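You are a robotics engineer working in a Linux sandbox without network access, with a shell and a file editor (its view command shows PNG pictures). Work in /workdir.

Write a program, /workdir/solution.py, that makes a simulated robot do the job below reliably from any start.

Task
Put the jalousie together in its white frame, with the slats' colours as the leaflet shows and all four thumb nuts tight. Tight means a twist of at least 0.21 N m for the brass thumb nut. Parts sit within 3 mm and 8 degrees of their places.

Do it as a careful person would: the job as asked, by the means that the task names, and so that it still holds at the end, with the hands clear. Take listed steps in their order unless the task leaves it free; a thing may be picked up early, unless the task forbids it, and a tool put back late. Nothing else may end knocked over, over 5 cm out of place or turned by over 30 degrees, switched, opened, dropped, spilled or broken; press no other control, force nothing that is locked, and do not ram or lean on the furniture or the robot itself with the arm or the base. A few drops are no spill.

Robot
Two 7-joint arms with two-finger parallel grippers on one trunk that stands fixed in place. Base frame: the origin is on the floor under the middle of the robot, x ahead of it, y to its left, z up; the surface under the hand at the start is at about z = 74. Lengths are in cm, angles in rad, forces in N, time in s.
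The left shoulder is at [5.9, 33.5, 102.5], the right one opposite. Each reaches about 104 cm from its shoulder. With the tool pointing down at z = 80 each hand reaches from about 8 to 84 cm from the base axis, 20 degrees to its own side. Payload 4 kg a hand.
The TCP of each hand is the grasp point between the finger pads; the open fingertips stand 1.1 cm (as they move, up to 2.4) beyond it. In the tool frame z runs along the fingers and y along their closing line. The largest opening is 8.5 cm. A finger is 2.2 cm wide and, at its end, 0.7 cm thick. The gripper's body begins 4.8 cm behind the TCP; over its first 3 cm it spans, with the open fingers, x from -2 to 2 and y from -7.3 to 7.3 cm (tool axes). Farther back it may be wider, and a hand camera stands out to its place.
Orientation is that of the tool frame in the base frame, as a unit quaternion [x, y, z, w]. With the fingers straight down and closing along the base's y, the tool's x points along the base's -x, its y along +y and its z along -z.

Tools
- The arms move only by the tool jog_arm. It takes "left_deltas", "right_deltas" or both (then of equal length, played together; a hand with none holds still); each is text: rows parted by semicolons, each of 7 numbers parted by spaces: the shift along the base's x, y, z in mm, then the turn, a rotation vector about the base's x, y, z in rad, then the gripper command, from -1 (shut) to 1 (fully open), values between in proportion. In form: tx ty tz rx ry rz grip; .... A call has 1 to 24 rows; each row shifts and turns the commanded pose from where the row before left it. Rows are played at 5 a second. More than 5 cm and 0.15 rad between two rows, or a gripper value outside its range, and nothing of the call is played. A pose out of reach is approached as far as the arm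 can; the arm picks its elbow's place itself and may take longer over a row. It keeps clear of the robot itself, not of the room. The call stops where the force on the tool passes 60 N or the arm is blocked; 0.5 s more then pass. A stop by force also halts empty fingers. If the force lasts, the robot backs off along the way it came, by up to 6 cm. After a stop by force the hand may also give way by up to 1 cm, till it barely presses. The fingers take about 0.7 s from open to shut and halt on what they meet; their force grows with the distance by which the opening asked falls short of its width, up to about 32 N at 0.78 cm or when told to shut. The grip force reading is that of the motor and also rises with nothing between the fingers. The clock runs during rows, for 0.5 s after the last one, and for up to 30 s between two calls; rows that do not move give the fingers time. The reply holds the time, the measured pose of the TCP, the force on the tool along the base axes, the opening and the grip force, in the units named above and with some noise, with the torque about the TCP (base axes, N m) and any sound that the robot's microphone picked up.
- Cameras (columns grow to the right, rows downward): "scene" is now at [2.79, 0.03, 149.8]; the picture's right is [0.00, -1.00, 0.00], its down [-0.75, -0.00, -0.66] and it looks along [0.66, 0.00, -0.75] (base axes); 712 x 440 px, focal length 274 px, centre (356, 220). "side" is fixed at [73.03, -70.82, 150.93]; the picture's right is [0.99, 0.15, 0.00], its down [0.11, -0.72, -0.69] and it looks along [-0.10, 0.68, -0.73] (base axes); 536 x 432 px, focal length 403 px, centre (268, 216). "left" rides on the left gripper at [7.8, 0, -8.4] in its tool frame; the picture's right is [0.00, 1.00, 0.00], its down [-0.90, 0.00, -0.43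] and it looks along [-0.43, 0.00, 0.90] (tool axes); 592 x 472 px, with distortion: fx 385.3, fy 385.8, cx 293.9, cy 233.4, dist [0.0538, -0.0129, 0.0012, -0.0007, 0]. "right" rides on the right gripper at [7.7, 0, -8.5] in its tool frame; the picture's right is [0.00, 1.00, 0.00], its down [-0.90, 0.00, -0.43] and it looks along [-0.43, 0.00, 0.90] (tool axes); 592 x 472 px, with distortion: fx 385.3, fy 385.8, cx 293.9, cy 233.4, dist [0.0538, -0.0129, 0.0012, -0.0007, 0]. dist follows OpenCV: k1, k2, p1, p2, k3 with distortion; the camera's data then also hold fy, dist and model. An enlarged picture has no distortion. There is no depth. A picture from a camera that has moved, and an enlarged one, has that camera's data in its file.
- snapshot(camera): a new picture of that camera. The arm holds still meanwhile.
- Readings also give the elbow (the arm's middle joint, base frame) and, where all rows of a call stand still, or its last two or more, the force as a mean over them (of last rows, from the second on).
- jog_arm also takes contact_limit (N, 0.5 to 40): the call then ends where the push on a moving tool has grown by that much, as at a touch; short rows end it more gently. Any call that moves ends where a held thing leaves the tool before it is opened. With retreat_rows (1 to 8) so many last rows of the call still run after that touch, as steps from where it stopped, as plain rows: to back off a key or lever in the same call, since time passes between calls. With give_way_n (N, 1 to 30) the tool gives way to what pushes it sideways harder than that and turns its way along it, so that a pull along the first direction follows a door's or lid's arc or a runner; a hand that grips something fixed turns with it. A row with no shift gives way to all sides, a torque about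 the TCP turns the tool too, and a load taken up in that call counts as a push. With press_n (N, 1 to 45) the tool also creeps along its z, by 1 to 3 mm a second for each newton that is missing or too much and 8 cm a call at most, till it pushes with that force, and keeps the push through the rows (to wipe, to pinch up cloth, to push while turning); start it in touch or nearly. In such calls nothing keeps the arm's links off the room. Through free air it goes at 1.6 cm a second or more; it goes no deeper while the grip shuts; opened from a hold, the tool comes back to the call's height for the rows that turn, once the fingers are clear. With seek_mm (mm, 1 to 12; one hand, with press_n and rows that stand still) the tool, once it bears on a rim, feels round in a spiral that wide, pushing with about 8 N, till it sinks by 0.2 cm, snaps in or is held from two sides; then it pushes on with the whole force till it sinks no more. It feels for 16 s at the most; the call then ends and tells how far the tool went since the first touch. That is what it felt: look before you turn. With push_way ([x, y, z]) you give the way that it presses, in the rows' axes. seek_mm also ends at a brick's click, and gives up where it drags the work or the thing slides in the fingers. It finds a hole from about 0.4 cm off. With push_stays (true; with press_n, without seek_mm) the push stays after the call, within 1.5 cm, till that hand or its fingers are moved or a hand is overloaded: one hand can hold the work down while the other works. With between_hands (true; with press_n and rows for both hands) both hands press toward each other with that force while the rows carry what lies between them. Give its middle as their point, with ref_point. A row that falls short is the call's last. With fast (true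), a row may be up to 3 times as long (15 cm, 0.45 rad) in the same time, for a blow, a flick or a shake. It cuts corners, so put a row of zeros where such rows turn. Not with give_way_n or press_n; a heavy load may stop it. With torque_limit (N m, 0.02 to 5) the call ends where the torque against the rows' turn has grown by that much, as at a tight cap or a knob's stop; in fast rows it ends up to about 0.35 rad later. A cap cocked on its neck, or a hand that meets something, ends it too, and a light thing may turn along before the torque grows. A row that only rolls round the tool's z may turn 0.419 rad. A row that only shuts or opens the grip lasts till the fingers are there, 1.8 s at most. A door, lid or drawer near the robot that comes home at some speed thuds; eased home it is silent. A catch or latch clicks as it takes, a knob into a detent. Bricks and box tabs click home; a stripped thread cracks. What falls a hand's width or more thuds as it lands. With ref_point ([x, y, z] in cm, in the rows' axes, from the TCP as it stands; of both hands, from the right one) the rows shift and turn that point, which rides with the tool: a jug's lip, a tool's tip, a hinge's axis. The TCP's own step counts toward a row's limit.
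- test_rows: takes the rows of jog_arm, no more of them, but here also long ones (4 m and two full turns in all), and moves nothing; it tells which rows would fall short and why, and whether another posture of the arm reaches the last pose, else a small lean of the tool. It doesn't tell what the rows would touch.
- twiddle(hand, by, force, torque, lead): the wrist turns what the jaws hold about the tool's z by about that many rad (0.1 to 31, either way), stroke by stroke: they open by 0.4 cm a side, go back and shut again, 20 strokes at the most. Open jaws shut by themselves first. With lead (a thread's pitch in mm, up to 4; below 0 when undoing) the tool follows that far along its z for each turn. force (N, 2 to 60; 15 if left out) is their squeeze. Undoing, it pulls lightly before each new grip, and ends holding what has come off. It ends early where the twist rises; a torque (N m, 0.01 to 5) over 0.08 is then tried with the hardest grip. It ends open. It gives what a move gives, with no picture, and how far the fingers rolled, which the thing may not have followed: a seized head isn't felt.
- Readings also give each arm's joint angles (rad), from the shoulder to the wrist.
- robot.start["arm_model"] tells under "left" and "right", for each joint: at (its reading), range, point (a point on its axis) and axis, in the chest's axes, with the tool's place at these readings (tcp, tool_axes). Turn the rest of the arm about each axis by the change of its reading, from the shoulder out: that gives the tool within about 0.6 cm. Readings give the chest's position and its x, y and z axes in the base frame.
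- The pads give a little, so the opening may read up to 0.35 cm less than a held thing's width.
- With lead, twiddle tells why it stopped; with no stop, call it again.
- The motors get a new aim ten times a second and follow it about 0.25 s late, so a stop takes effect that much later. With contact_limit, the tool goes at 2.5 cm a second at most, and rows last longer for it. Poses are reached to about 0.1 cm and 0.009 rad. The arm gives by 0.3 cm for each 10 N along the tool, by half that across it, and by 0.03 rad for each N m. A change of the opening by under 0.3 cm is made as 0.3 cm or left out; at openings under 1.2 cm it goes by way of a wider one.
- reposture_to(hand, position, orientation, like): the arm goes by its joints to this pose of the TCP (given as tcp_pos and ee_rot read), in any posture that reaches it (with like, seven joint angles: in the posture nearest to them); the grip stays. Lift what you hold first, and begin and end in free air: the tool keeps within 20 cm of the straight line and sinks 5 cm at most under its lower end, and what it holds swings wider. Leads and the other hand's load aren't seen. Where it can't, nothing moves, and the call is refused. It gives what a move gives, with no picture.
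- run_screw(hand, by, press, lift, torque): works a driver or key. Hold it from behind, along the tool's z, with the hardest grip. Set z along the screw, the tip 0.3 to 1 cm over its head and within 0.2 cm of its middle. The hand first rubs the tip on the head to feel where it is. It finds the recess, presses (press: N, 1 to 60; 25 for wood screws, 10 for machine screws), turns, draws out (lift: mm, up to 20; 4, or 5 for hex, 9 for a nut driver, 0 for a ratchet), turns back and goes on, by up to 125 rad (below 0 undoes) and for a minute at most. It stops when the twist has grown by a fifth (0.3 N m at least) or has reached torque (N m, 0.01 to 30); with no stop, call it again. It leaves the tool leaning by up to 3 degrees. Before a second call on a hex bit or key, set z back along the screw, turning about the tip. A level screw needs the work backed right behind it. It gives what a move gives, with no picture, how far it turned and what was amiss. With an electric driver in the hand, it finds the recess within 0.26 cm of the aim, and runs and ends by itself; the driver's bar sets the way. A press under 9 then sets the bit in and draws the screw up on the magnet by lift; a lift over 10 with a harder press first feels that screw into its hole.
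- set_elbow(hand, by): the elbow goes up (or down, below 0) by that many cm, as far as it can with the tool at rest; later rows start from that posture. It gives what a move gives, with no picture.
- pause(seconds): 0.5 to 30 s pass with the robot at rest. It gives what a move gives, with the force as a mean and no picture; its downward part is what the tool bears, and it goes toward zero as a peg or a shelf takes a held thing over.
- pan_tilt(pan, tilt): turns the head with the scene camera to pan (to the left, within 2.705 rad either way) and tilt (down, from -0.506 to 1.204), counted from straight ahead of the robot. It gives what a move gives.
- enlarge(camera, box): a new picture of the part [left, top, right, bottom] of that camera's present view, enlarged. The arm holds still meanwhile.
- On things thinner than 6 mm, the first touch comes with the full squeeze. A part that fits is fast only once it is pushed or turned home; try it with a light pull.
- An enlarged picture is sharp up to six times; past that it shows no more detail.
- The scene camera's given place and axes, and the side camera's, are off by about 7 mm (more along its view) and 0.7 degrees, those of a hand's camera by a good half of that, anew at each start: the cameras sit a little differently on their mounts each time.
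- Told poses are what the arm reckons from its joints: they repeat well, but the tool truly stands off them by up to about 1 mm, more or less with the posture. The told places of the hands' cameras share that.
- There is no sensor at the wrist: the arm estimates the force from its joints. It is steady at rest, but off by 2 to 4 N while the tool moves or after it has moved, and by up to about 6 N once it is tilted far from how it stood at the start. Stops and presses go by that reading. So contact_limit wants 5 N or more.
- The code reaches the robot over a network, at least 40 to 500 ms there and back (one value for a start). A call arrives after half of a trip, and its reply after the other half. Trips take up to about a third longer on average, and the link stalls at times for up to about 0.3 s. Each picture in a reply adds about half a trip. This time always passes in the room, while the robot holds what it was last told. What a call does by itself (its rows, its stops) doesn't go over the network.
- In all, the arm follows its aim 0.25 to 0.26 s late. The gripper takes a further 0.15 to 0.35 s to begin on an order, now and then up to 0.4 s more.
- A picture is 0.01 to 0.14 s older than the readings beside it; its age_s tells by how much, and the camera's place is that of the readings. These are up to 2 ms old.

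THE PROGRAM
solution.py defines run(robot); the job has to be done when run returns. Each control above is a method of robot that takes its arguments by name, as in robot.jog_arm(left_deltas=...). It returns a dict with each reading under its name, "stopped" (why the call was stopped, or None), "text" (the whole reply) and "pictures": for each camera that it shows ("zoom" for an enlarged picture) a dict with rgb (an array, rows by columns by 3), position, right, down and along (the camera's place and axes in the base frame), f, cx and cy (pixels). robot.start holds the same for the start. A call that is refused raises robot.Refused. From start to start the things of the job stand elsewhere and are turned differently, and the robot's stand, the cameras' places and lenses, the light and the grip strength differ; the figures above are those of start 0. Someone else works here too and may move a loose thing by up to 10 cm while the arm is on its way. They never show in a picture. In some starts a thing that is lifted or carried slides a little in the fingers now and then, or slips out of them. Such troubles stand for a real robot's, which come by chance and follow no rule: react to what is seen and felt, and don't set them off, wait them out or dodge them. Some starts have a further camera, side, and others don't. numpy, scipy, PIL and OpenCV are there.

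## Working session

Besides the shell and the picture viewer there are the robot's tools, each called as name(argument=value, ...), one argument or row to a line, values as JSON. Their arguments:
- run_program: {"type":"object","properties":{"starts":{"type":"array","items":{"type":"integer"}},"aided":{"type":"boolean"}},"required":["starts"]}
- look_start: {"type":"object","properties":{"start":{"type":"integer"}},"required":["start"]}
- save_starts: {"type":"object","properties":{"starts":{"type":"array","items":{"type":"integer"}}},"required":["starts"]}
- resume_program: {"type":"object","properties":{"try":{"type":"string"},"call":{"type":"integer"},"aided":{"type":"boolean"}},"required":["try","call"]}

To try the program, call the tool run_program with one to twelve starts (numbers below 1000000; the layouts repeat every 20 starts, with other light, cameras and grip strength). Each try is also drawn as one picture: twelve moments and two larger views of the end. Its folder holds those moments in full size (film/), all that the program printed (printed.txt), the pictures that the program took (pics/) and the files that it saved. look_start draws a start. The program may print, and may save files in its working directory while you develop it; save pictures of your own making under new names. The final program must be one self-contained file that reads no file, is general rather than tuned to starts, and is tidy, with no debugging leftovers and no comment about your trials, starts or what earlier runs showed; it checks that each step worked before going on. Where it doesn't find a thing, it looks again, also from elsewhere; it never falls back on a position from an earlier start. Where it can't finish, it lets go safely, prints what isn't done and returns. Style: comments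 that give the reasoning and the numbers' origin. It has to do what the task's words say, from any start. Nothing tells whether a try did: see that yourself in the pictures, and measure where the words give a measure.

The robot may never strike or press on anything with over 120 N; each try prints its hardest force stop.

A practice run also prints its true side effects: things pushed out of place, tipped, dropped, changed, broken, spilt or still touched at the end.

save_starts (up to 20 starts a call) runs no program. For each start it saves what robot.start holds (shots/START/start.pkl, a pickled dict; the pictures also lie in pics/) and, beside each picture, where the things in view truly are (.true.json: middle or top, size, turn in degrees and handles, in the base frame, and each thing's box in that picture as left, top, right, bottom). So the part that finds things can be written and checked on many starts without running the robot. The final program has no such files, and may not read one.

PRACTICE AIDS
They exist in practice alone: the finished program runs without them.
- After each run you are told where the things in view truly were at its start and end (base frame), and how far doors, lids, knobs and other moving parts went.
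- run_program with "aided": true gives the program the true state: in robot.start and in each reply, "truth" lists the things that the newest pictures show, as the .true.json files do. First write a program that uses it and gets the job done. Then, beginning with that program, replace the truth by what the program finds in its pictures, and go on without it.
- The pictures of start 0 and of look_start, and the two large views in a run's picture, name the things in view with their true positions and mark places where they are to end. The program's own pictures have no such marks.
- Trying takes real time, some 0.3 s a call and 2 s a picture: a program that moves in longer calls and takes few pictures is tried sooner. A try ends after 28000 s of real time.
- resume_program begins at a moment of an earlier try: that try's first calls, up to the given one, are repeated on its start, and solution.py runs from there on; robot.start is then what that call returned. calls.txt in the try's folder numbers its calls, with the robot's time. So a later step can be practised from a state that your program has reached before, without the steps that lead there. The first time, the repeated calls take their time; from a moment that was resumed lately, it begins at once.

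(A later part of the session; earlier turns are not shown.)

```bash
cd /workdir && sed -n 1,330p src/f_job.py
```

```text
# --------------------------------------------------------------------------------- handling

SKEWS = (0, 14, -14)


def tool_for(arm, t):
    """The tool pose that puts the held part at t."""
    return t @ inverse(arm.grasp)


class Handler(Finder):
    """Takes parts, changes the grip on them, and lowers them into their places."""

    def captive(self, part, t):
        """Whether the part, at the pose t, stands in a slot or comb or on a stud."""
        points = apply(t, part.kind.shape.skin)
        return min(solid.distance(points).min() for solid in self.fixtures + FRAME.placed(self.frame)) < -0.3

    def skews(self, part):
        """The angles by which the jaws may come askew. A captive part would jam."""
        return (0,) if self.captive(part, part.pose) else SKEWS

    def close_on(self, arm, part, plan):
        """Come in over the part, have a last look, and shut the jaws on it."""
        hold = plan.grip.tool @ plan.skew
        expected = part.pose = part.pose @ plan.flip
        arm.asked = plan.grip.opening
        self.travel(arm, expected @ hold @ back(HOVER))
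        seeds = grid_of(expected, 0.9, 0.9, 0.3, (0, -6, 6))
        found = self.detect(part, [self.snap(arm.name)], seeds, 0.3, level=True, expected=expected)
        if found is None:
            part.lose()
            raise Trouble("the %s isn't where it was" % part.kind.name)
        part.pose = part.nearest_flip(found, expected)
        if apart(part.pose, expected)[0] > 0.6 or apart(part.pose, expected)[1] > 8:
            part.sure = False
            raise Trouble("the %s has moved" % part.kind.name)
        part.sure, part.blocked = False, part.blocked + 1
        target = part.pose @ hold @ back(-plan.grip.scrape)
        arm.move(target @ back(2))
        arm.settle(target @ back(2))
        if arm.feel(target, pace=0.35) > 0.25 + plan.grip.scrape:
            raise Trouble("the fingers met something beside the %s" % part.kind.name)
        arm.jaws(0)
        if not -0.45 < arm.gap - plan.grip.width < 0.45:
            part.lose()
            raise Trouble("the jaws missed the %s" % part.kind.name)
        # The jaws centre the part and square it to their faces; the rest stays as it lay.
        grasp, tips = inverse(arm.pose) @ part.pose, shift(z=fingertip(arm.gap) - 0.5)
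        across = grasp[:3, :3] @ plan.grip.tool[:3, 1]
        grasp = tips @ twist(np.r_[0, 0, 0, np.cross(across, (0, 1, 0))]) @ inverse(tips) @ grasp
        grasp[1, 3] = 0
        arm.held, arm.grasp, arm.width, part.pose = part, grasp, arm.gap, None

    def lift(self, arm):
        """Draw the held part up until it is free; out of a slot, in the plane of the jaws."""
        across, solids = arm.aim[:3, 1], self.solids()
        way = unit(UP - across * across[2]) if self.captive(arm.held, arm.aim @ arm.grasp) else UP
        for height in (1.2, 1.7, 2.2, 3, 4, 5, 6.5):
            above = moved(arm.aim, height * way)
            if self.room(apply(above @ arm.grasp, arm.held.kind.shape.skin), solids) > 0.9:
                break
        if arm.feel(above, limit=20, pace=0.5) > 0.5:
            part = arm.let_go()
            arm.jaws(arm.width + 1.2)
            raise Trouble("the %s is stuck" % part.kind.name)

    def take(self, part, plan):
        self.park(self.other(plan.arm))
        self.close_on(plan.arm, part, plan)
        self.lift(plan.arm)
        part.blocked = 0

    def release(self, arm, more=1.2):
        part = arm.let_go()
        arm.jaws(arm.width + more)
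        arm.move(arm.aim @ back(2), pace=0.7)
        arm.move(arm.aim @ back(HOVER - 3))
        return part

    def set_down(self, arm, rest):
        """Lower the held part until the table bears it, and let go."""
        self.travel(arm, moved(tool_for(arm, rest), 1.3 * UP))
        short = arm.feel(moved(tool_for(arm, rest), -0.15 * UP), limit=6)
        part = self.release(arm)
        # A slat stands as it was put; anything else may have been put down on a tilt, to fall flat.
        part.sure = part.kind is SLAT and abs(rest[2, 2]) > 0.999 and short < 0.5
        if part.sure:
            part.pose = pose((*part.pose[:2, 3], rest[2, 3]), rest[:3, :3])

    def rests(self, part, spots, tilts):
        """Goals on the spots (each with its price), with the part turned from upright by one of the tilts."""
        goals = []
        for (price, spot), yaw, tilt in itertools.product(spots, range(0, 360, 30 if part.kind is NUT else 180), tilts):
            t = spot @ turn("z", yaw) @ tilt
            lowest = apply(t, part.kind.shape.corners)[:, 2].min()
            goals.append(Goal(price + angle(tilt[:3, 2], tilts[0][:3, 2]) / 9, [moved(t, (self.table - lowest) * UP)]))
        return goals

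    def hand_over(self, slat, spots):
        """Take a lying slat by its edges and pass it to the other hand, which takes its faces."""
        rests = self.rests(slat, spots, SLAT_RESTS)
        for (_, spot), giver in itertools.product(spots, sorted(self.arms, key=lambda a: -a.side * slat.pose[1, 3])):
            # Both hands lean 45 degrees to their own sides, with the slat between them over the spot.
            station = pose((*spot[:2, 3], self.table + 6), self.frame[:3, :3]) @ shift(x=1) @ turn("x", 45 * giver.side)
            first = self.plan(slat, slat.pose, [Goal(0, [station @ flip]) for flip in BAR_FLIPS], EDGE_GRIPS,
                              [giver], skews=self.skews(slat))
            if first:
                hand = gripper(first.grip.opening).placed(first.goal.poses[0] @ first.grip.tool)
                if self.plan(slat, station, rests, FACE_GRIPS, [self.other(giver)], hand):
                    break
        else:
            return None
        self.take(slat, first)
        self.travel(giver, tool_for(giver, first.goal.poses[0]))
        self.gauge(giver)
        slat.pose = giver.pose @ giver.grasp
        hand = gripper(first.grip.opening).placed(giver.pose)
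        second = self.plan(slat, slat.pose, rests, FACE_GRIPS, [self.other(giver)], hand)
        if not second:
            raise Trouble("the other hand can't take the slat")
        self.close_on(second.arm, slat, second)
        giver.held, slat.blocked = None, 0
        giver.jaws(first.grip.opening)
        giver.move(giver.aim @ back(HOVER), pace=1.5)
        self.park(giver)
        return second

    def take_aside(self, part, spots):
        """Take the part so that it can be put down on a spot: upright, else nearer to that, else as it lies."""
        def take(tilts, grips=ALL_GRIPS[part.kind.name]):
            plan = self.plan(part, part.pose, self.rests(part, spots, tilts), grips, self.arms, skews=self.skews(part))
            if plan:
                self.take(part, plan)
            return plan

        if part.kind is SLAT:
            plan = take(SLAT_RESTS, FACE_GRIPS) or self.hand_over(part, spots)
        elif part.kind is BATTEN:
            plan = take(BATTEN_RESTS)
        else:
            plan = take(NUT_RESTS) or (part.pose[2, 2] < -0.4 and take(NUT_SIDE_RESTS))
        return plan or take(tilt_of(part.pose) @ part.kind.flips)

    def fingertips_at(self, part, points, ways):
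        """The arm and tool pose for shut fingertips at the first point that suits, free to go all the ways."""
        hands = [attitude(yaw, lean, roll) @ back(fingertip(0))
                 for yaw in (0, 45, -45, 90, -90) for lean in (15, 0, 30, 45) for roll in (0, 12, -12)]
        tools = np.array([[moved(t, point + way - apply(t, gripper(0).corners)[:, 2].min() * UP) for way in ways]
                          for point in points for t in hands])
        own = part.kind.shape.placed(part.pose)
        costs = np.array([index // len(hands) / 2 if self.room(apply(t, swept_hand(0, 0)), own) > 0.05 else np.inf
                          for index, t in enumerate(tools[:, 0])])
        found = {arm: self.cheapest(arm, tools, costs, Grip(None, 0, 0), self.solids(part)) for arm in self.arms}
        arm = min(self.arms, key=lambda a: found[a][0])
        return None if found[arm][1] is None else (arm, tools[found[arm][1], 0])

    def slides(self, part):
        """Distances and ways by which the part can slide to where a grip fits; free ones to bare table first."""
        solids, skin = self.solids(part), apply(part.pose, part.kind.shape.skin) + 0.2 * UP
        snug = min([0] + [solid.distance(skin).min() for solid in solids])
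        # A bar goes straight only when it is pushed along or across, or led by a gap beside the frame.
        ways = [(upright(part.pose) @ turn("z", yaw))[:3, 0] for yaw in range(0, 360, 30 if part.kind is NUT else 90)]
        found = []
        for distance, way in itertools.product((2, 4, 7, 10, 13), ways + [-self.frame[:3, 0]]):
            end, swept = moved(part.pose, distance * way), skin + np.outer(np.arange(distance + 2), way)[:, None]
            x, y, _ = apply(inverse(self.frame), end[:3, 3])
            rubs = max(0.1, snug - min(solid.distance(swept).min() for solid in solids))
            # It stays 5 cm from the table's edge and among the things that are modelled. It turns or rides
            # up by itself where it rubs by half a centimetre.
            if x > -15.5 and abs(y) < 42 and self.before_leaflets(swept).min() > 0 and rubs < 0.55:
                found.append((8 * rubs + 0.1 * distance - min(4, *self.bare_around([end[:3, 3]])), distance, way))
        for _, distance, way in sorted(found, key=lambda slide: slide[0]):
            if any(self.pick(arm, part, moved(part.pose, distance * way), grip, SKEWS, solids)
                   for arm in self.arms for grip in ALL_GRIPS[part.kind.name]):
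                yield distance, way

    def rake(self, part):
        """Push a part that is hemmed in out into the open, with the fingertips set down behind it."""
        middle, corners = part.pose[:3, 3], apply(part.pose, part.kind.shape.corners)
        for distance, way in self.slides(part):
            behind = middle + (((corners - middle) @ way).min() - 2) * way
            # The tips ride over a thin part unless they brush what it lies on.
            points = [np.r_[(behind + aside * np.cross(UP, way))[:2], z]
                      for z in (corners[:, 2].min() + 0.1, self.table + 0.1, middle[2] - 0.2)
                      for aside in (0, 0.6, -0.6, 1.2, -1.2)]
            touch = self.fingertips_at(part, points, np.outer(np.linspace(0, distance + 1, 8), way))
            if touch:
                arm, tool = touch
                self.park(self.other(arm))
                arm.jaws(0)
                self.travel(arm, tool @ back(HOVER))
                arm.move(tool @ back(2.5))
                part.sure = False
                if arm.feel(tool @ back(-0.15), limit=6) < 0.5:
                    short = arm.feel(moved(arm.pose, (distance + 1) * way), limit=15, pace=0.4)
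                    part.pose = moved(part.pose, max(0, distance - short) * way)
                arm.move(moved(arm.aim, -0.3 * way), moved(arm.aim @ back(HOVER), -0.3 * way), pace=1.0)
                return arm.jaws(WIDE / 2)

    def fetch(self, part, goals, grips, arms):
        """Get the part into a hand that can bring it to a goal, by way of the table if need be."""
        for _ in range(5):
            self.locate(part)
            if part.blocked >= 2:       # neither a new look nor the wait for its neighbours to go has helped
                part.blocked = 1
                self.rake(part)
                self.locate(part)
            plan = self.plan(part, part.pose, goals, grips, arms)
            if plan:
                self.take(part, plan)
                return plan
            halfway = (part.pose[:3, 3] + goals[0].poses[0][:3, 3]) / 2
            free = itertools.islice(self.spots(part, halfway), 10)
            onward = [(self.plan(part, t, goals, grips, arms), t) for t in free]
            spots = sorted([(plan.cost + 0.2 * rank, t) for rank, (plan, t) in enumerate(onward) if plan],
                           key=lambda spot: spot[0])[:3]
            if not spots:
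                raise Trouble("there is no free spot to change the grip on the " + part.kind.name)
            plan = self.take_aside(part, spots)
            if not plan:
                part.sure, part.blocked = False, part.blocked + 1
                raise Trouble("the %s lies where no grip fits" % part.kind.name)
            self.set_down(plan.arm, plan.goal.poses[0])
        raise Trouble("the %s doesn't come to lie right" % part.kind.name)

    def gauge(self, arm):
        """Measure the held part anew: it may have slid, though only along the jaws' faces.

        Returns the drift: the motion from where the frame is booked to where this arm now finds it.
        """
        part, guess = arm.held, arm.pose @ arm.grasp
        views = [self.snap(arm.name)]
        if part.kind is not NUT:    # the hand's camera sees one end of a bar only; the hand hides a nut from the head
            views.append(self.zoom(guess[:3, 3], part.kind.shape.corners.max() + 6))
        reckoned = views[0].pose
        fit = self.fit(part, [self.register(view, part.kind.shape.placed(guess)) for view in views])
        drift = reckoned @ inverse(views[0].pose)
        tool = inverse(drift) @ arm.pose
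        found = fit.in_jaws(tool, arm.grasp)
        if fit.quality(found)[0] < 0.5:
            raise Trouble("the %s can't be made out in the hand" % part.kind.name)
        arm.grasp = inverse(tool) @ found
        return drift

    def lower_in(self, arm, start, stages, offsets):
        """Feel the held part into its place, from the pose start just over it.

        stages: its further poses, each with how far short of it the part may stop. When it is caught,
        it is drawn back and tried again with the next of the offsets (in the frame's x and y).
        """
        def tool(t, offset=(0, 0)):
            return drift @ tool_for(arm, moved(t, self.frame[:3, :2] @ offset))

        drift, goal = np.eye(4), stages[-1][0]
        out = unit(start[:3, 3] - goal[:3, 3])
        self.travel(arm, tool(moved(start, 1.3 * out)))
        for offset in offsets:
            drift = self.gauge(arm)
            hand = apply(tool(goal), gripper(round(arm.width, 1)).skin)
            if arm.strain(tool(goal)) > 8 or self.room(hand, self.solids()) <= 0:
                raise Trouble("the %s has slid too far in the fingers" % arm.held.kind.name)
            arm.settle(tool(start, offset))
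            if all(arm.feel(tool(t, offset)) < short for t, short in stages):
                return
            if arm.held.kind is NUT and self.seek_stud(arm, tool(goal)[2, 3], stages[-1][1]):
                return
            arm.feel(tool(moved(start, 0.6 * out), offset), limit=15, pace=0.5)
        raise Trouble("the %s doesn't go in" % arm.held.kind.name)

    def seek_stud(self, arm, height, short):
        """Feel round with a nut that bears on its stud's end; tells whether the tool has sunk to this height.

        The bore catches from 1 mm off, and the arm and the cameras can be off by 3 mm together.
        """
        arm.play([arm.aim] * 2, press_n=5, seek_mm=5, push_way=[0, 0, -1])
        arm.aim = arm.pose
        sunk = arm.feel(pose((*arm.pose[:2, 3], height), arm.aim[:3, :3])) < short
        self.gauge(arm)
        # The rubbing can tip the nut in the jaws, and a cocked nut would spoil the thread.
        if sunk and angle((arm.pose @ arm.grasp)[:3, 2], UP) < 3:
            return True
        arm.feel(moved(arm.pose, UP), limit=15, pace=0.5)
        return False

    def check_seat(self, arm, part, seat):
        """Measure a bar that has been let go over its seat; tells by how much its worst corner is off."""
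        corners, half = part.kind.shape.corners, part.kind.shape.corners.max()
        part.pose, part.sure = seat, False
        # In its guides a bar can only hang too high, at one end or both.
        hangs = [[seat @ shift(z=z) @ turn("y", a) for z in np.arange(0, 3.3, 0.15)] for a in np.arange(-14, 15)]
        for along in (0, 0.7, -0.7):        # white on white shows few edges: if need be, look at its ends
            close = self.look(arm, apply(seat, (along * half, 0, 0)), 22) if along else self.snap(arm.name)
            views = [self.register(view) for view in (close, self.zoom(seat[:3, 3], half + 8))]
            found = self.best_of(part, views, np.array(hangs), (0.02, 0.02, 0.2, 0.1, 1.5, 0.1))
            if found is not None:
                part.pose, part.sure = found, True
                off = np.linalg.norm(apply(found, corners) - apply(seat, corners), axis=1)
                return max(apart(found, seat)[0], off.max() - 0.15)     # its ends are seen less well
        raise Trouble("the %s isn't to be seen in its place" % part.kind.name)

    def push_home(self, arm, part, seat):
        """Press a bar that hangs in its guides down with the shut fingertips, toward its higher end.

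        Tells how far over its place the bar then stands there, by touch.
        """
        half, wide, top = part.kind.shape.corners.max(0)
        local, out = inverse(seat) @ part.pose, seat[:3, 2]
        along = np.clip(local[2, 0] * 30, -0.6, 0.6) * half
        # Next to the frame's wall only one side of the tips gets onto a slat.
        asides, rolls = (0, 0.3, -0.3, 0.6, -0.6), (0, 12, -12, 24, -24, 35, -35)
        tips = np.array([(x, y, fingertip(0)) for x in (-0.7, 0.7) for y in np.linspace(-0.7, 0.7, 15)])
        tools, costs = [], []
        for aside, yaw, lean, roll in itertools.product(asides, (0, 180), (15, 30, 45), rolls):
            hand = shift(along, aside) @ attitude(yaw, lean, roll) @ back(fingertip(0))
            lowest = min(z for _, y, z in apply(hand, tips) if abs(y) < wide)
            tools.append([seat @ shift(z=top - lowest) @ hand])
            costs.append(4 * abs(aside) + abs(roll) / 30)
        tools = np.array(tools)
        best = self.cheapest(arm, tools, np.array(costs), Grip(None, 0, 0), self.solids(part))[1]
        if best is None:
            raise Trouble("the %s can't be pushed home" % part.kind.name)
        above = moved(tools[best, 0], (local[2, 3] + along * local[2, 0] + 1.5) * out)
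        arm.jaws(0)
        self.travel(arm, above)
        short = arm.feel(moved(tools[best, 0], -0.2 * out), limit=10, pace=0.3)
        arm.move(above, above @ back(4))
        arm.jaws(WIDE / 2)
```

```bash
cd /workdir && sed -n 330,613p src/f_job.py
```

```text
        arm.jaws(WIDE / 2)
        return short - 0.2

    def put_aside(self, arm):
        """Put the held part on a free spot, upright if the grip allows it."""
        part = arm.held
        self.lift(arm)
        spots = list(enumerate(itertools.islice(self.spots(part, arm.pose[:3, 3]), 3)))
        tilts = np.array([np.eye(4), turn("x", 90), tilt_of(arm.pose @ arm.grasp)])[:, None] @ part.kind.flips
        goals = self.rests(part, spots, tilts.reshape(-1, 4, 4))
        if goals:
            poses, grip = np.array([goal.poses for goal in goals]), Grip(None, arm.width, arm.width + 1.2)
            costs = 10 * (1 - np.abs(poses[:, 0, 2, 2]))
            best = self.cheapest(arm, tool_for(arm, poses), costs, grip, self.solids())[1]
            if best is not None:
                self.set_down(arm, poses[best, 0])

    def stand_down(self):
        """Put down whatever is held, and take both arms away."""
        for arm in self.arms:
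            if arm.held:
                try:
                    self.put_aside(arm)
                except Trouble as why:
                    print("while putting a part aside:", why)
            if arm.held:        # no spot: lower it onto whatever is under it
                arm.feel(moved(arm.pose, (self.table + 2 - arm.pose[2, 3]) * UP), pace=0.3)
                self.release(arm)
            elif arm.asked < arm.gap - 0.1:
                arm.jaws(arm.gap + 1.2)
            if arm.pose[2, 3] < self.table + 12:
                arm.play(trace([arm.aim, arm.aim @ back(4)], 1.0))
            self.park(arm)


# ---------------------------------------------------------------------------------- the job

TIGHT = 0.21        # N m, as the task asks
NUT_WIDTH = 2.52    # the jaws' gap when they lie square on a nut
PITCH = 0.125       # the studs' thread
NUT_SEAT = 1.9      # a tight nut's middle over the frame: the batten and half of itself
NUT_START = 0.6     # a nut drops this far over a stud before the thread bites
# Aims at a stud, the nearest first; they are a hole's play apart.
ROUND_STUD = sorted(itertools.product((0, 0.12, -0.12), repeat=2), key=np.linalg.norm)


class Job(Handler):
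    """The leaflet's steps. Each can be run again after a trouble, from wherever the parts then are."""

    def __init__(self, robot):
        super().__init__(robot)
        self.colours = None

    def get_ready(self):
        for arm in self.arms:
            arm.move(pose(arm.home[:3, 3], arm.aim[:3, :3]))
            arm.swing_to(arm.home)
        self.calibrate()
        self.map_table()
        self.colours = self.read_leaflet()
        for part in self.slats + self.battens:
            part.lose()
        self.find_stock(self.battens, ON_TRAY, TRAY)
        self.find_stock(self.slats, IN_RACK, RACK)

    def next_part(self, parts, place):
        """Go on with one that went astray, else take the nearest; one that is hemmed in waits."""
        return min((part for part in parts if not part.fitted), key=lambda part: (
            part.blocked, part.sure, 0 if part.pose is None else np.linalg.norm(part.pose[:3, 3] - place)))

    def fit_bar(self, part, seat, guides, put_in):
        """Bring a slat or batten to its seat, unless it already hangs in its guides (so many cm long); see it home."""
        def guided():
            corners = part.kind.shape.corners
            off = apply(inverse(seat) @ part.nearest_flip(part.pose, seat), corners) - corners
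            return np.abs(off[:, 1]).max() < 0.35 and abs(off[:, 0].mean()) < 0.35 and off[:, 2].max() < guides

        self.locate(part)
        if guided():
            arm = self.right
            self.look(arm, seat[:3, 3], 22)
        else:
            arm = put_in()
        felt = np.inf
        for _ in range(4):
            # The task allows 3 mm. Pictures and touch are each good to 1 mm, now and then to 2.
            seen = self.check_seat(arm, part, seat)
            if seen < 0.22 or (seen < 0.45 and felt < 0.2):
                part.fitted = True
                return
            if not guided():
                break
            felt = self.push_home(arm, part, seat)
        part.sure = False       # it was measured only for how it hangs in its guides
        raise Trouble("the %s isn't home" % part.kind.name)

    def fit_slat(self, index):
        mouth = self.frame @ shift(y=SLOT_MOUTHS[index]) @ turn("x", SLOT_LEAN)
        slat = self.next_part([slat for slat in self.slats if slat.colour == self.colours[index]], mouth[:3, 3])

        def entered(depth, along=0.0, dip=0):
            return mouth @ shift(along, 0, -depth) @ turn("y", dip) @ shift(z=2)

        def put_in():
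            # The slots are 2.6 mm longer than a slat, less than the cameras can vouch for. So its far corner
            # dips in first, well short of the end, and is slid up to it: then the near corner is sure to clear.
            # 1.5 cm in, its weight takes it home. Only the right hand can lean the slots' way.
            arm = self.fetch(slat, [Goal(0, [entered(1.5)])], SLOT_GRIPS, [self.right]).arm
            stages = [(entered(0, -0.22, 4), 0.35), (entered(0, 0.15, 4), 0.5), (entered(1.5, 0.11), 0.2)]
            # The aim is a little to the right: from there the slanted push slides it in.
            self.lower_in(arm, entered(-1.1, -0.22, 4), stages, [(0, y) for y in (-0.03, -0.1, 0.04, -0.17, 0.11)])
            self.release(arm, 0.65)
            return arm

        self.fit_bar(slat, mouth @ shift(z=-2.39), 3.5, put_in)

    def fit_batten(self, side):
        seat = self.frame @ shift(side * STUD_X, 0, 0.5) @ turn("z", 90)
        self.spot_nuts()        # they may lie in the fingers' way
        batten = self.next_part(self.battens, seat[:3, 3])

        def put_in():
            # Where the far studs are out of an upright hand's reach, the batten comes rolled toward the robot.
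            # It then goes only 6 mm onto them, as its holes allow, and falls level when it is let go.
            depths = {0: 1.6, 4: 1.0, 8: 0.6, 11: 0.55}
            tips = self.frame @ shift(side * STUD_X, 0, STUD_TOP)
            goals = [Goal(roll / 3, [tips @ shift(z=0.3 - depth) @ turn("y", -roll) @ turn("z", yaw) @ shift(z=0.2)])
                     for roll, depth in depths.items() for yaw in (90, -90)]
            plan = self.fetch(batten, goals, BATTEN_GRIPS, self.arms)
            goal = plan.goal.poses[0]
            depth = tips[2, 3] + 0.5 - goal[2, 3]
            self.lower_in(plan.arm, moved(goal, (depth + 0.5) * UP), [(goal, depth - 0.38)], ROUND_STUD)
            self.release(plan.arm)
            return plan.arm

        self.fit_bar(batten, seat, STUD_TOP - 0.5, put_in)

    def fit_nut(self, x, y):
        stud = self.frame @ shift(x * STUD_X, y * STUD_Y, STUD_TOP)
        self.spot_nuts()
        in_sight = [nut for nut in self.nuts if nut.pose is not None and not nut.fitted]
        nut = self.next_part(in_sight or self.nuts, stud[:3, 3])
        self.locate(nut)

        def strokes(t, yaws):
            """The wrist turns 120 degrees at a time where it has the room, else 60; the nut comes from above."""
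            return [Goal((120 - size) / 40, [t @ turn("z", yaw - share * size) @ shift(z=height)
                                             for share, height in ((0, 0), (0.5, 0), (1, 0), (0, 2.5))])
                    for size in (120, 60) for yaw in yaws]

        local = inverse(stud) @ nut.pose
        if np.hypot(*local[:2, 3]) < 0.3 and local[2, 3] < 0.6 and local[2, 2] > 0.93:     # on the stud already
            nut.pose = upright(nut.pose)
            plan = self.plan(nut, nut.pose, strokes(nut.pose, range(0, 360, 60)), WRENCH_GRIPS, self.arms)
            if not plan:
                raise Trouble("no grip fits the nut on its stud")
            plan = plan._replace(flip=inverse(nut.pose) @ plan.goal.poses[0], skew=np.eye(4))
            self.park(self.other(plan.arm))
            self.close_on(plan.arm, nut, plan)
        else:
            plan = self.fetch(nut, strokes(stud @ shift(z=0.9 - NUT_START), range(0, 360, 15)), WRENCH_GRIPS, self.arms)
            goal = plan.goal.poses[0]
            self.lower_in(plan.arm, goal @ shift(z=NUT_START + 0.5), [(goal @ shift(z=-0.1), 0.38)], ROUND_STUD)
        self.screw(plan.arm, round(apart(plan.goal.poses[0], plan.goal.poses[2])[1]))
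        seat = self.frame @ shift(x * STUD_X, y * STUD_Y, NUT_SEAT)
        views = [self.snap(plan.arm.name)]
        self.park(plan.arm)
        views.append(self.zoom(seat[:3, 3] - 5 * y * self.frame[:3, 1], 15))
        nut.lose()
        views = [self.register(view, NUT.shape.placed(seat)) for view in views]
        heights = [[seat @ shift(z=z) @ turn("z", spin) for z in np.arange(-0.2, 1.3, 0.1)] for spin in range(0, 60, 4)]
        nut.pose = self.best_of(nut, views, np.array(heights), (0.05, 0.05, 0.2, 0.5, 0.5, 5))
        if nut.pose is None or nut.pose[2, 3] - seat[2, 3] > 0.28:
            raise Trouble("the nut isn't down on the batten")
        nut.fitted = nut.sure = True

    def screw(self, arm, stroke):
        """Run the gripped nut down its stud, stroke by stroke, and pull it tight.

        A nut that bears pries the jaws apart. Asked to shut 2 mm under its width, they yield at about
        0.3 N m, which spares the thread; at their full force they yield at about 0.55 N m.
        """
        nut = arm.let_go()
        axis, nut.sure = pose(nut.pose[:3, 3]), False
        # The stud has drawn the hand onto its axis. The push from above stays, for the thread to bite.
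        hold = inverse(axis) @ pose((*arm.pose[:2, 3], arm.aim[2, 3]), arm.aim[:3, :3])
        travel = max(0, axis[2, 3] - self.frame[2, 3] - NUT_SEAT)
        light, opening = NUT_WIDTH - 0.22, NUT_WIDTH + 1.2      # open, they are 4 mm clear of the corners
        turned, twists = 0, []

        def wind(by, squeeze):
            """Turn the nut on, following the thread down; at each stroke's end the hand takes a new grip."""
            nonlocal turned
            rows, end = [(arm.aim, squeeze)] * (squeeze != arm.asked), turned + by
            while turned < end:
                began = turned // stroke * stroke
                turned = min(end, turned + 8.58, began + stroke)        # a row may turn 8.59 degrees
                level = axis @ shift(z=-min(travel, turned / 360 * PITCH))
                rows.append((level @ turn("z", began - turned) @ hold, squeeze))
                if turned == began + stroke:
                    way_back = np.linspace(-stroke, 0, stroke // 60 * 7 + 1)
                    rows += [(level @ turn("z", a) @ hold, opening) for a in way_back]
                    rows.append((level @ hold, squeeze))
            if not arm.play(*zip(*rows), give=1.0):
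                raise Trouble("the wrist can't turn the nut")
            if not NUT_WIDTH - 0.15 < arm.gap < 3.0:
                raise Trouble("the nut has left its stud")

        def twist_felt():
            arm.play([arm.aim] * 3, give=1.0)
            lever = (arm.pose[:3, 3] - axis[:3, 3]) / 100
            return arm.reading("torque")[2] + np.cross(lever, arm.reading("ft_force"))[2]

        def pull_tight():
            for _ in range(12):         # on, till the jaws lie square on the nut again
                if arm.gap < NUT_WIDTH + 0.06:
                    break
                wind(6, light)
            least = WIDE
            for _ in range(12):
                wind(2.5, 0)
                least = min(least, arm.gap)
                if arm.gap > least + 0.06:
                    # The reading drifts, so the twist is what goes when the jaws open. One such
                    # measure is good to 0.12 N m.
                    gripped = twist_felt()
                    arm.jaws(opening)
                    twists.append(gripped - twist_felt())
                    return np.mean(twists[-3:]) > TIGHT + 0.12 / np.sqrt(len(twists[-3:]))
            return False

        while turned < (travel / PITCH + 3) * 360:
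            for _ in range(4):
                wind(80, light)     # not by whole sixths, after which pried jaws would have shut again unnoticed
                if arm.gap > NUT_WIDTH + 0.08 and pull_tight():
                    arm.aim = arm.pose
                    return arm.move(arm.aim @ back(2), arm.raised(arm.aim @ back(HOVER - 1), 0), pace=1.0)
            # Steps of 0.03 mm a row get lost, and the hand would ride up the nut: set it right once a turn.
            place = arm.aim
            arm.jaws(opening)
            arm.aim = arm.pose
            arm.play([place], give=1.0)
        raise Trouble("the nut turns without getting tight")

    def stages(self):
        """The leaflet's order of work. Within a stage the order is free."""
        ends, sides = ((1, "far"), (-1, "near")), ((1, "left"), (-1, "right"))
        return [[("finding the kit", self.get_ready)],
                [("slat %d" % (index + 1), functools.partial(self.fit_slat, index)) for index in range(8)],
                [("the %s batten" % end, functools.partial(self.fit_batten, x)) for x, end in ends],
                [("the %s %s nut" % (end, side), functools.partial(self.fit_nut, x, y))
                 for x, end in ends for y, side in sides]]

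    def attempt(self, name, action):
        """Do one step, with a fresh look after each trouble; tells whether it got done."""
        troubles = []
        # A third full search of an unchanged table would tell nothing new.
        while len(troubles) < 5 and troubles.count(Missing) < 2:
            try:
                action()
                return True
            except Exception as why:        # a refusal or a fit without data must not leave a part in the hand
                print("%s: %s" % (name, why))
                troubles.append(type(why))
            try:
                if self.bare is not None:
                    self.stand_down()
                    self.map_table()
            except Exception as why:
                print("while making room:", why)
        return False


def run(robot):
    job = Job(robot)
    undone = []
    for stage in job.stages():
        # A step that fails gets another round after the others of its stage, whose parts may be in its way.
        for _ in range(0 if undone else 3):
            stage = [step for step in stage if not job.attempt(*step)]
        undone += [name for name, _ in stage]
    if job.bare is not None:
        job.attempt("taking the hands away", job.stand_down)
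    print("Not done: " + ", ".join(undone) if undone else "The jalousie is together.")
```

```bash
cd /workdir && cat src/d_bench.py
```

```text
# -------------------------------------------------------------------- the bench and the ways

@functools.lru_cache(None)
def swept_hand(opening, width):
    """Points on the hand as it comes in along its axis and then closes."""
    coming = [gripper(round(opening, 1)).skin - distance * UP for distance in (0, 1.5, 3.5, HOVER)]
    return np.vstack([gripper(round(width, 1)).skin] + coming)


# poses: those that the part goes through at this goal, the one where it is let go first.
Goal = namedtuple("Goal", "cost poses")
Plan = namedtuple("Plan", "cost arm grip flip skew goal")


class Bench:
    """What is known to stand on the table, and how the arms get about among it."""

    CELL, MAP_FROM = 0.5, np.array([-30.0, -60.0])      # the map of the table, in the frame's axes

    def __init__(self, robot):
        self.link = Link(robot)
        self.left, self.right = self.arms = Arm(self.link, "left"), Arm(self.link, "right")
        self.frame = self.bare = None
        self.table = 74.0       # as told, until the frame's height is measured
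        self.fixtures = []
        self.slats = [Part(SLAT, colour) for colour in ("yellow", "teal") for _ in range(4)]
        self.battens = [Part(BATTEN, "white") for _ in range(2)]
        self.nuts = [Part(NUT, "yellow") for _ in range(4)]

    @property
    def parts(self):
        return self.slats + self.battens + self.nuts

    def other(self, arm):
        return self.right if arm is self.left else self.left

    def part_solids(self, but=None, colour=None, sure=False):
        return [solid for part in self.parts
                if part is not but and part.pose is not None and colour in (None, part.colour) and part.sure >= sure
                for solid in part.kind.shape.placed(part.pose)]

    def solids(self, but=None, sure=False):
        return self.fixtures + FRAME.placed(self.frame) + self.part_solids(but, sure=sure)

    def before_leaflets(self, points):
        """How far points are in front of the leaflets. These stand 4 cm behind the frame and are
        26.5 cm high; some lean back, and one that is turned about leans out over its foot."""
        local = apply(inverse(self.frame), points)
        height = local[..., 2] + FRAME_HEIGHT
        return np.maximum(13 + np.clip(0.73 * (26.5 - height), 0, 0.5 * np.abs(height)) - local[..., 0], height - 27)

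    def room(self, points, solids, enough=3.0):
        """The least distance of points from the table, the leaflets and the solids, up to enough."""
        least = min(enough, points[:, 2].min() - self.table, self.before_leaflets(points).min())
        points = points[points[:, 2] < max(solid.centre[2] + min(solid.radius, 8) for solid in solids) + enough]
        low, high = points.min(0, initial=FAR), points.max(0, initial=-FAR)
        for solid in solids:
            if np.linalg.norm(np.clip(solid.centre, low, high) - solid.centre) < solid.radius + least and least > 0:
                least = min(least, solid.distance(points).min())
        return least

    def bare_around(self, points):
        """The radius of bare table under each point."""
        cells = (apply(inverse(self.frame), points)[..., :2] - self.MAP_FROM) / self.CELL
        return ndimage.map_coordinates(self.bare, np.moveaxis(cells, -1, 0), order=1)

    def spots(self, part, near):
        """Poses for a part to rest in on bare table in front of the frame, the best first."""
        places = np.array([(x, y, -FRAME_HEIGHT) for x in np.arange(-22, -9, 0.5) for y in range(-32, 40, 2)])
        half = part.kind.shape.corners[:, 0].max()
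        footprints = apply(self.frame, places[:, None] + np.linspace(-half, half, 9)[:, None] * (0, 1, 0))
        bare = self.bare_around(footprints).min(1)
        # Beyond 6.5 cm, room to topple without leaving the table, a short carry counts for more.
        merit = np.minimum(bare, 6.5) - 0.04 * np.linalg.norm(footprints[:, 4] - near, axis=1)
        chosen = []
        for i in np.argsort(-merit):
            if bare[i] > 3 and all(np.linalg.norm(places[i] - places[j]) > 3.5 for j in chosen):
                chosen.append(i)
                t = self.frame @ pose(places[i]) @ turn("z", 90) @ shift(z=-part.kind.shape.corners[:, 2].min())
                if self.room(apply(t, part.kind.shape.skin) + 1.5 * UP, self.solids(part)) > 1.4:
                    yield t

    def cheapest(self, arm, tools, costs, grip, solids, bound=np.inf):
        """Of the rows of tool poses, the cheapest that the arm reaches without touching: cost, index."""
        strain = np.maximum(arm.strain(tools), arm.strain(tools @ back(4))).max(1)
        totals, best = np.where(strain < 5, costs + strain, np.inf), None
        for i in np.argsort(totals):
            if totals[i] >= bound:
                break
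            points = np.vstack([apply(t, swept_hand(grip.opening, grip.width)) for t in tools[i]])
            room = self.room(points, solids, 0.6)
            if room > 0.07:
                # Things that aren't modelled, like another kit's, can only stand where the table isn't bare.
                low = points[points[:, 2] < self.table + 3]
                total = totals[i] + 4 * (0.6 - room) + (np.mean(self.bare_around(low) < 0.5) if len(low) else 0)
                if total < bound:
                    bound, best = total, i
        return bound, best

    def pick(self, arm, part, start, grip, skews, solids, bound=np.inf):
        """The cheapest way to set this grip on the part at the pose start: cost, flip, skew; or None."""
        # Jaws that come a little askew set the part straight as they close, but push it about.
        tips = shift(z=fingertip(grip.width) - 0.5)
        picks = [(flip, tips @ turn("x", a) @ inverse(tips), abs(a) / 2) for flip in part.kind.flips for a in skews]
        tools = np.array([[start @ flip @ grip.tool @ skew] for flip, skew, _ in picks])
        cost, best = self.cheapest(arm, tools, grip.cost + np.array([p[2] for p in picks]), grip, solids, bound)
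        return None if best is None else (cost, *picks[best][:2])

    def plan(self, part, start, goals, grips, arms, extra=(), skews=(0,)):
        """The cheapest arm and grip that take the part from the pose start and bring it to a goal."""
        solids, best, bound = self.solids(part) + list(extra), None, np.inf
        ends, end_costs = np.array([goal.poses for goal in goals]), np.array([goal.cost for goal in goals])
        for arm, grip in sorted(itertools.product(arms, grips), key=lambda choice: choice[1].cost):
            pick = self.pick(arm, part, start, grip, skews, solids, bound)
            if pick:
                release = grip._replace(opening=min(grip.opening, grip.width + (0.65 if grip.width < 1 else 1.2)))
                cost, end = self.cheapest(arm, ends @ grip.tool, pick[0] + end_costs, release, solids, bound)
                if end is not None:
                    best, bound = Plan(cost, arm, grip, *pick[1:], goals[end]), cost
        return best

    def routes(self, arm, end):
        """Corners of clear ways to the tool pose end, the lowest first: what slips has less far to fall."""
        start, solids = arm.aim, self.solids() + self.other(arm).solids()
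        cloud = gripper(round(max(arm.gap, arm.asked), 1)).skin
        if arm.held:
            cloud, margin, floor = np.vstack([cloud, apply(arm.grasp, arm.held.kind.shape.skin)]), 0.9, 0
        else:
            margin, floor = 2.5, self.table + 13       # high enough for the things that aren't modelled
        margin = min(self.room(apply(t, cloud), solids, margin) for t in (start, end)) - 0.05
        ahead, most_strain = self.frame[:3, 0], max(12, arm.strain(start) + 1)

        def drawn_back(t, clearance):
            return moved(t, min(0, self.before_leaflets(apply(t, cloud)).min() - clearance) * ahead)

        # Under a leaning leaflet the hand has to go level for a bit. In the end half the margin has to do.
        for share, clearance, rise in itertools.product((1, 0.5), (0, 5), (0, 0.7, 1.5, 2.5, 3.5, 5, 7, 10, 14)):
            level = max(floor, min(start[2, 3], end[2, 3])) + rise
            first, last = drawn_back(start, clearance), drawn_back(end, clearance)
            a, b = (drawn_back(arm.raised(t, level), margin + 0.3) for t in (first, last))
            # Straight across, or drawn toward the robot first: out of the rack, or away from the leaflets.
            front = min(a[:3, 3] @ ahead, b[:3, 3] @ ahead)
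            lines = [front] if arm.held else [front, front - 8]     # a held part stays over the table
            detours = [[moved(t, (line - t[:3, 3] @ ahead) * ahead) for t in (a, b)] for line in lines]
            for via in [[]] + detours:
                corners = [first, a, *via, b, last, end]
                poses = np.array(trace([start] + corners, 1.0 if arm.held else 2.5))
                points = (cloud @ poses[:, :3, :3].swapaxes(1, 2) + poses[:, None, :3, 3]).reshape(-1, 3)
                if arm.strain(poses).max() <= most_strain and self.room(points, solids, margin) >= share * margin:
                    yield corners

    def travel(self, arm, end):
        for corners in itertools.islice(self.routes(arm, end), 4):
            if arm.can_follow(trace([arm.aim] + corners, 4.0)):
                return arm.move(*corners, pace=3.0 if arm.held else 4.5)
        # The present posture is in the way: change it well above the table and clear of the leaflets.
        start, above = (arm.raised(moved(t, -max(0, 18 - self.before_leaflets(t[:3, 3])) * self.frame[:3, 0]),
                                   self.table + 20) for t in (arm.aim, end))
        arm.move(arm.raised(arm.aim, min(arm.aim[2, 3] + 5, start[2, 3])), start)
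        arm.swing_to(above)
        for corners in itertools.islice(self.routes(arm, end), 1):
            return arm.move(*corners, pace=3.0)
        raise Trouble("no clear way for the %s arm" % arm.name)

    def park(self, *arms):
        for arm in arms:
            if apart(arm.aim, arm.home)[0] > 2:
                self.travel(arm, arm.home)
                arm.swing_to(arm.home)
```

```bash
cd /workdir && ls runs | tail -12 && cat sl.sh && for r in $(ls -d runs/*start408 runs/*start417); do echo == $r; cat $r/printed.txt | head -20; ls $r; done
```

```text
035_start322
035_start333
036_start333
037_start333
038_start333
039_start333
040_start305
041_start333
042_start408
042_start411
042_start415
042_start417
#!/bin/bash
# usage: sl.sh run t0 t1 [width] : compact log between two times
awk -v a=$2 -v b=$3 '$1+0>=a && $1+0<=b && /^ *[0-9]/' /workdir/runs/$1/log.txt | grep -v "${5:-register\|frame_in}" | sed 's/ q \[[^]]*\]//; s/err \[[^]]*\] F/F/; s/  */ /g; s/stopped in row/row/; s/; the commanded.*//; s/the force on the tool changed by as much as was asked/touch/; s/\[ /[/g' | cut -c1-${4:-150}
== runs/042_start408
slat 3: a slat slipped out of the right hand
the near batten: a batten slipped out of the right hand
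the far right nut: the nut turns without getting tight
The jalousie is together.
calls.txt
film
film.png
pics
printed.txt
solution.py
== runs/042_start417
slat 5: a slat slipped out of the left hand
the far right nut: the nut turns without getting tight
while making room: the right arm stopped short (None)
The jalousie is together.
calls.txt
film
film.png
pics
printed.txt
solution.py
```

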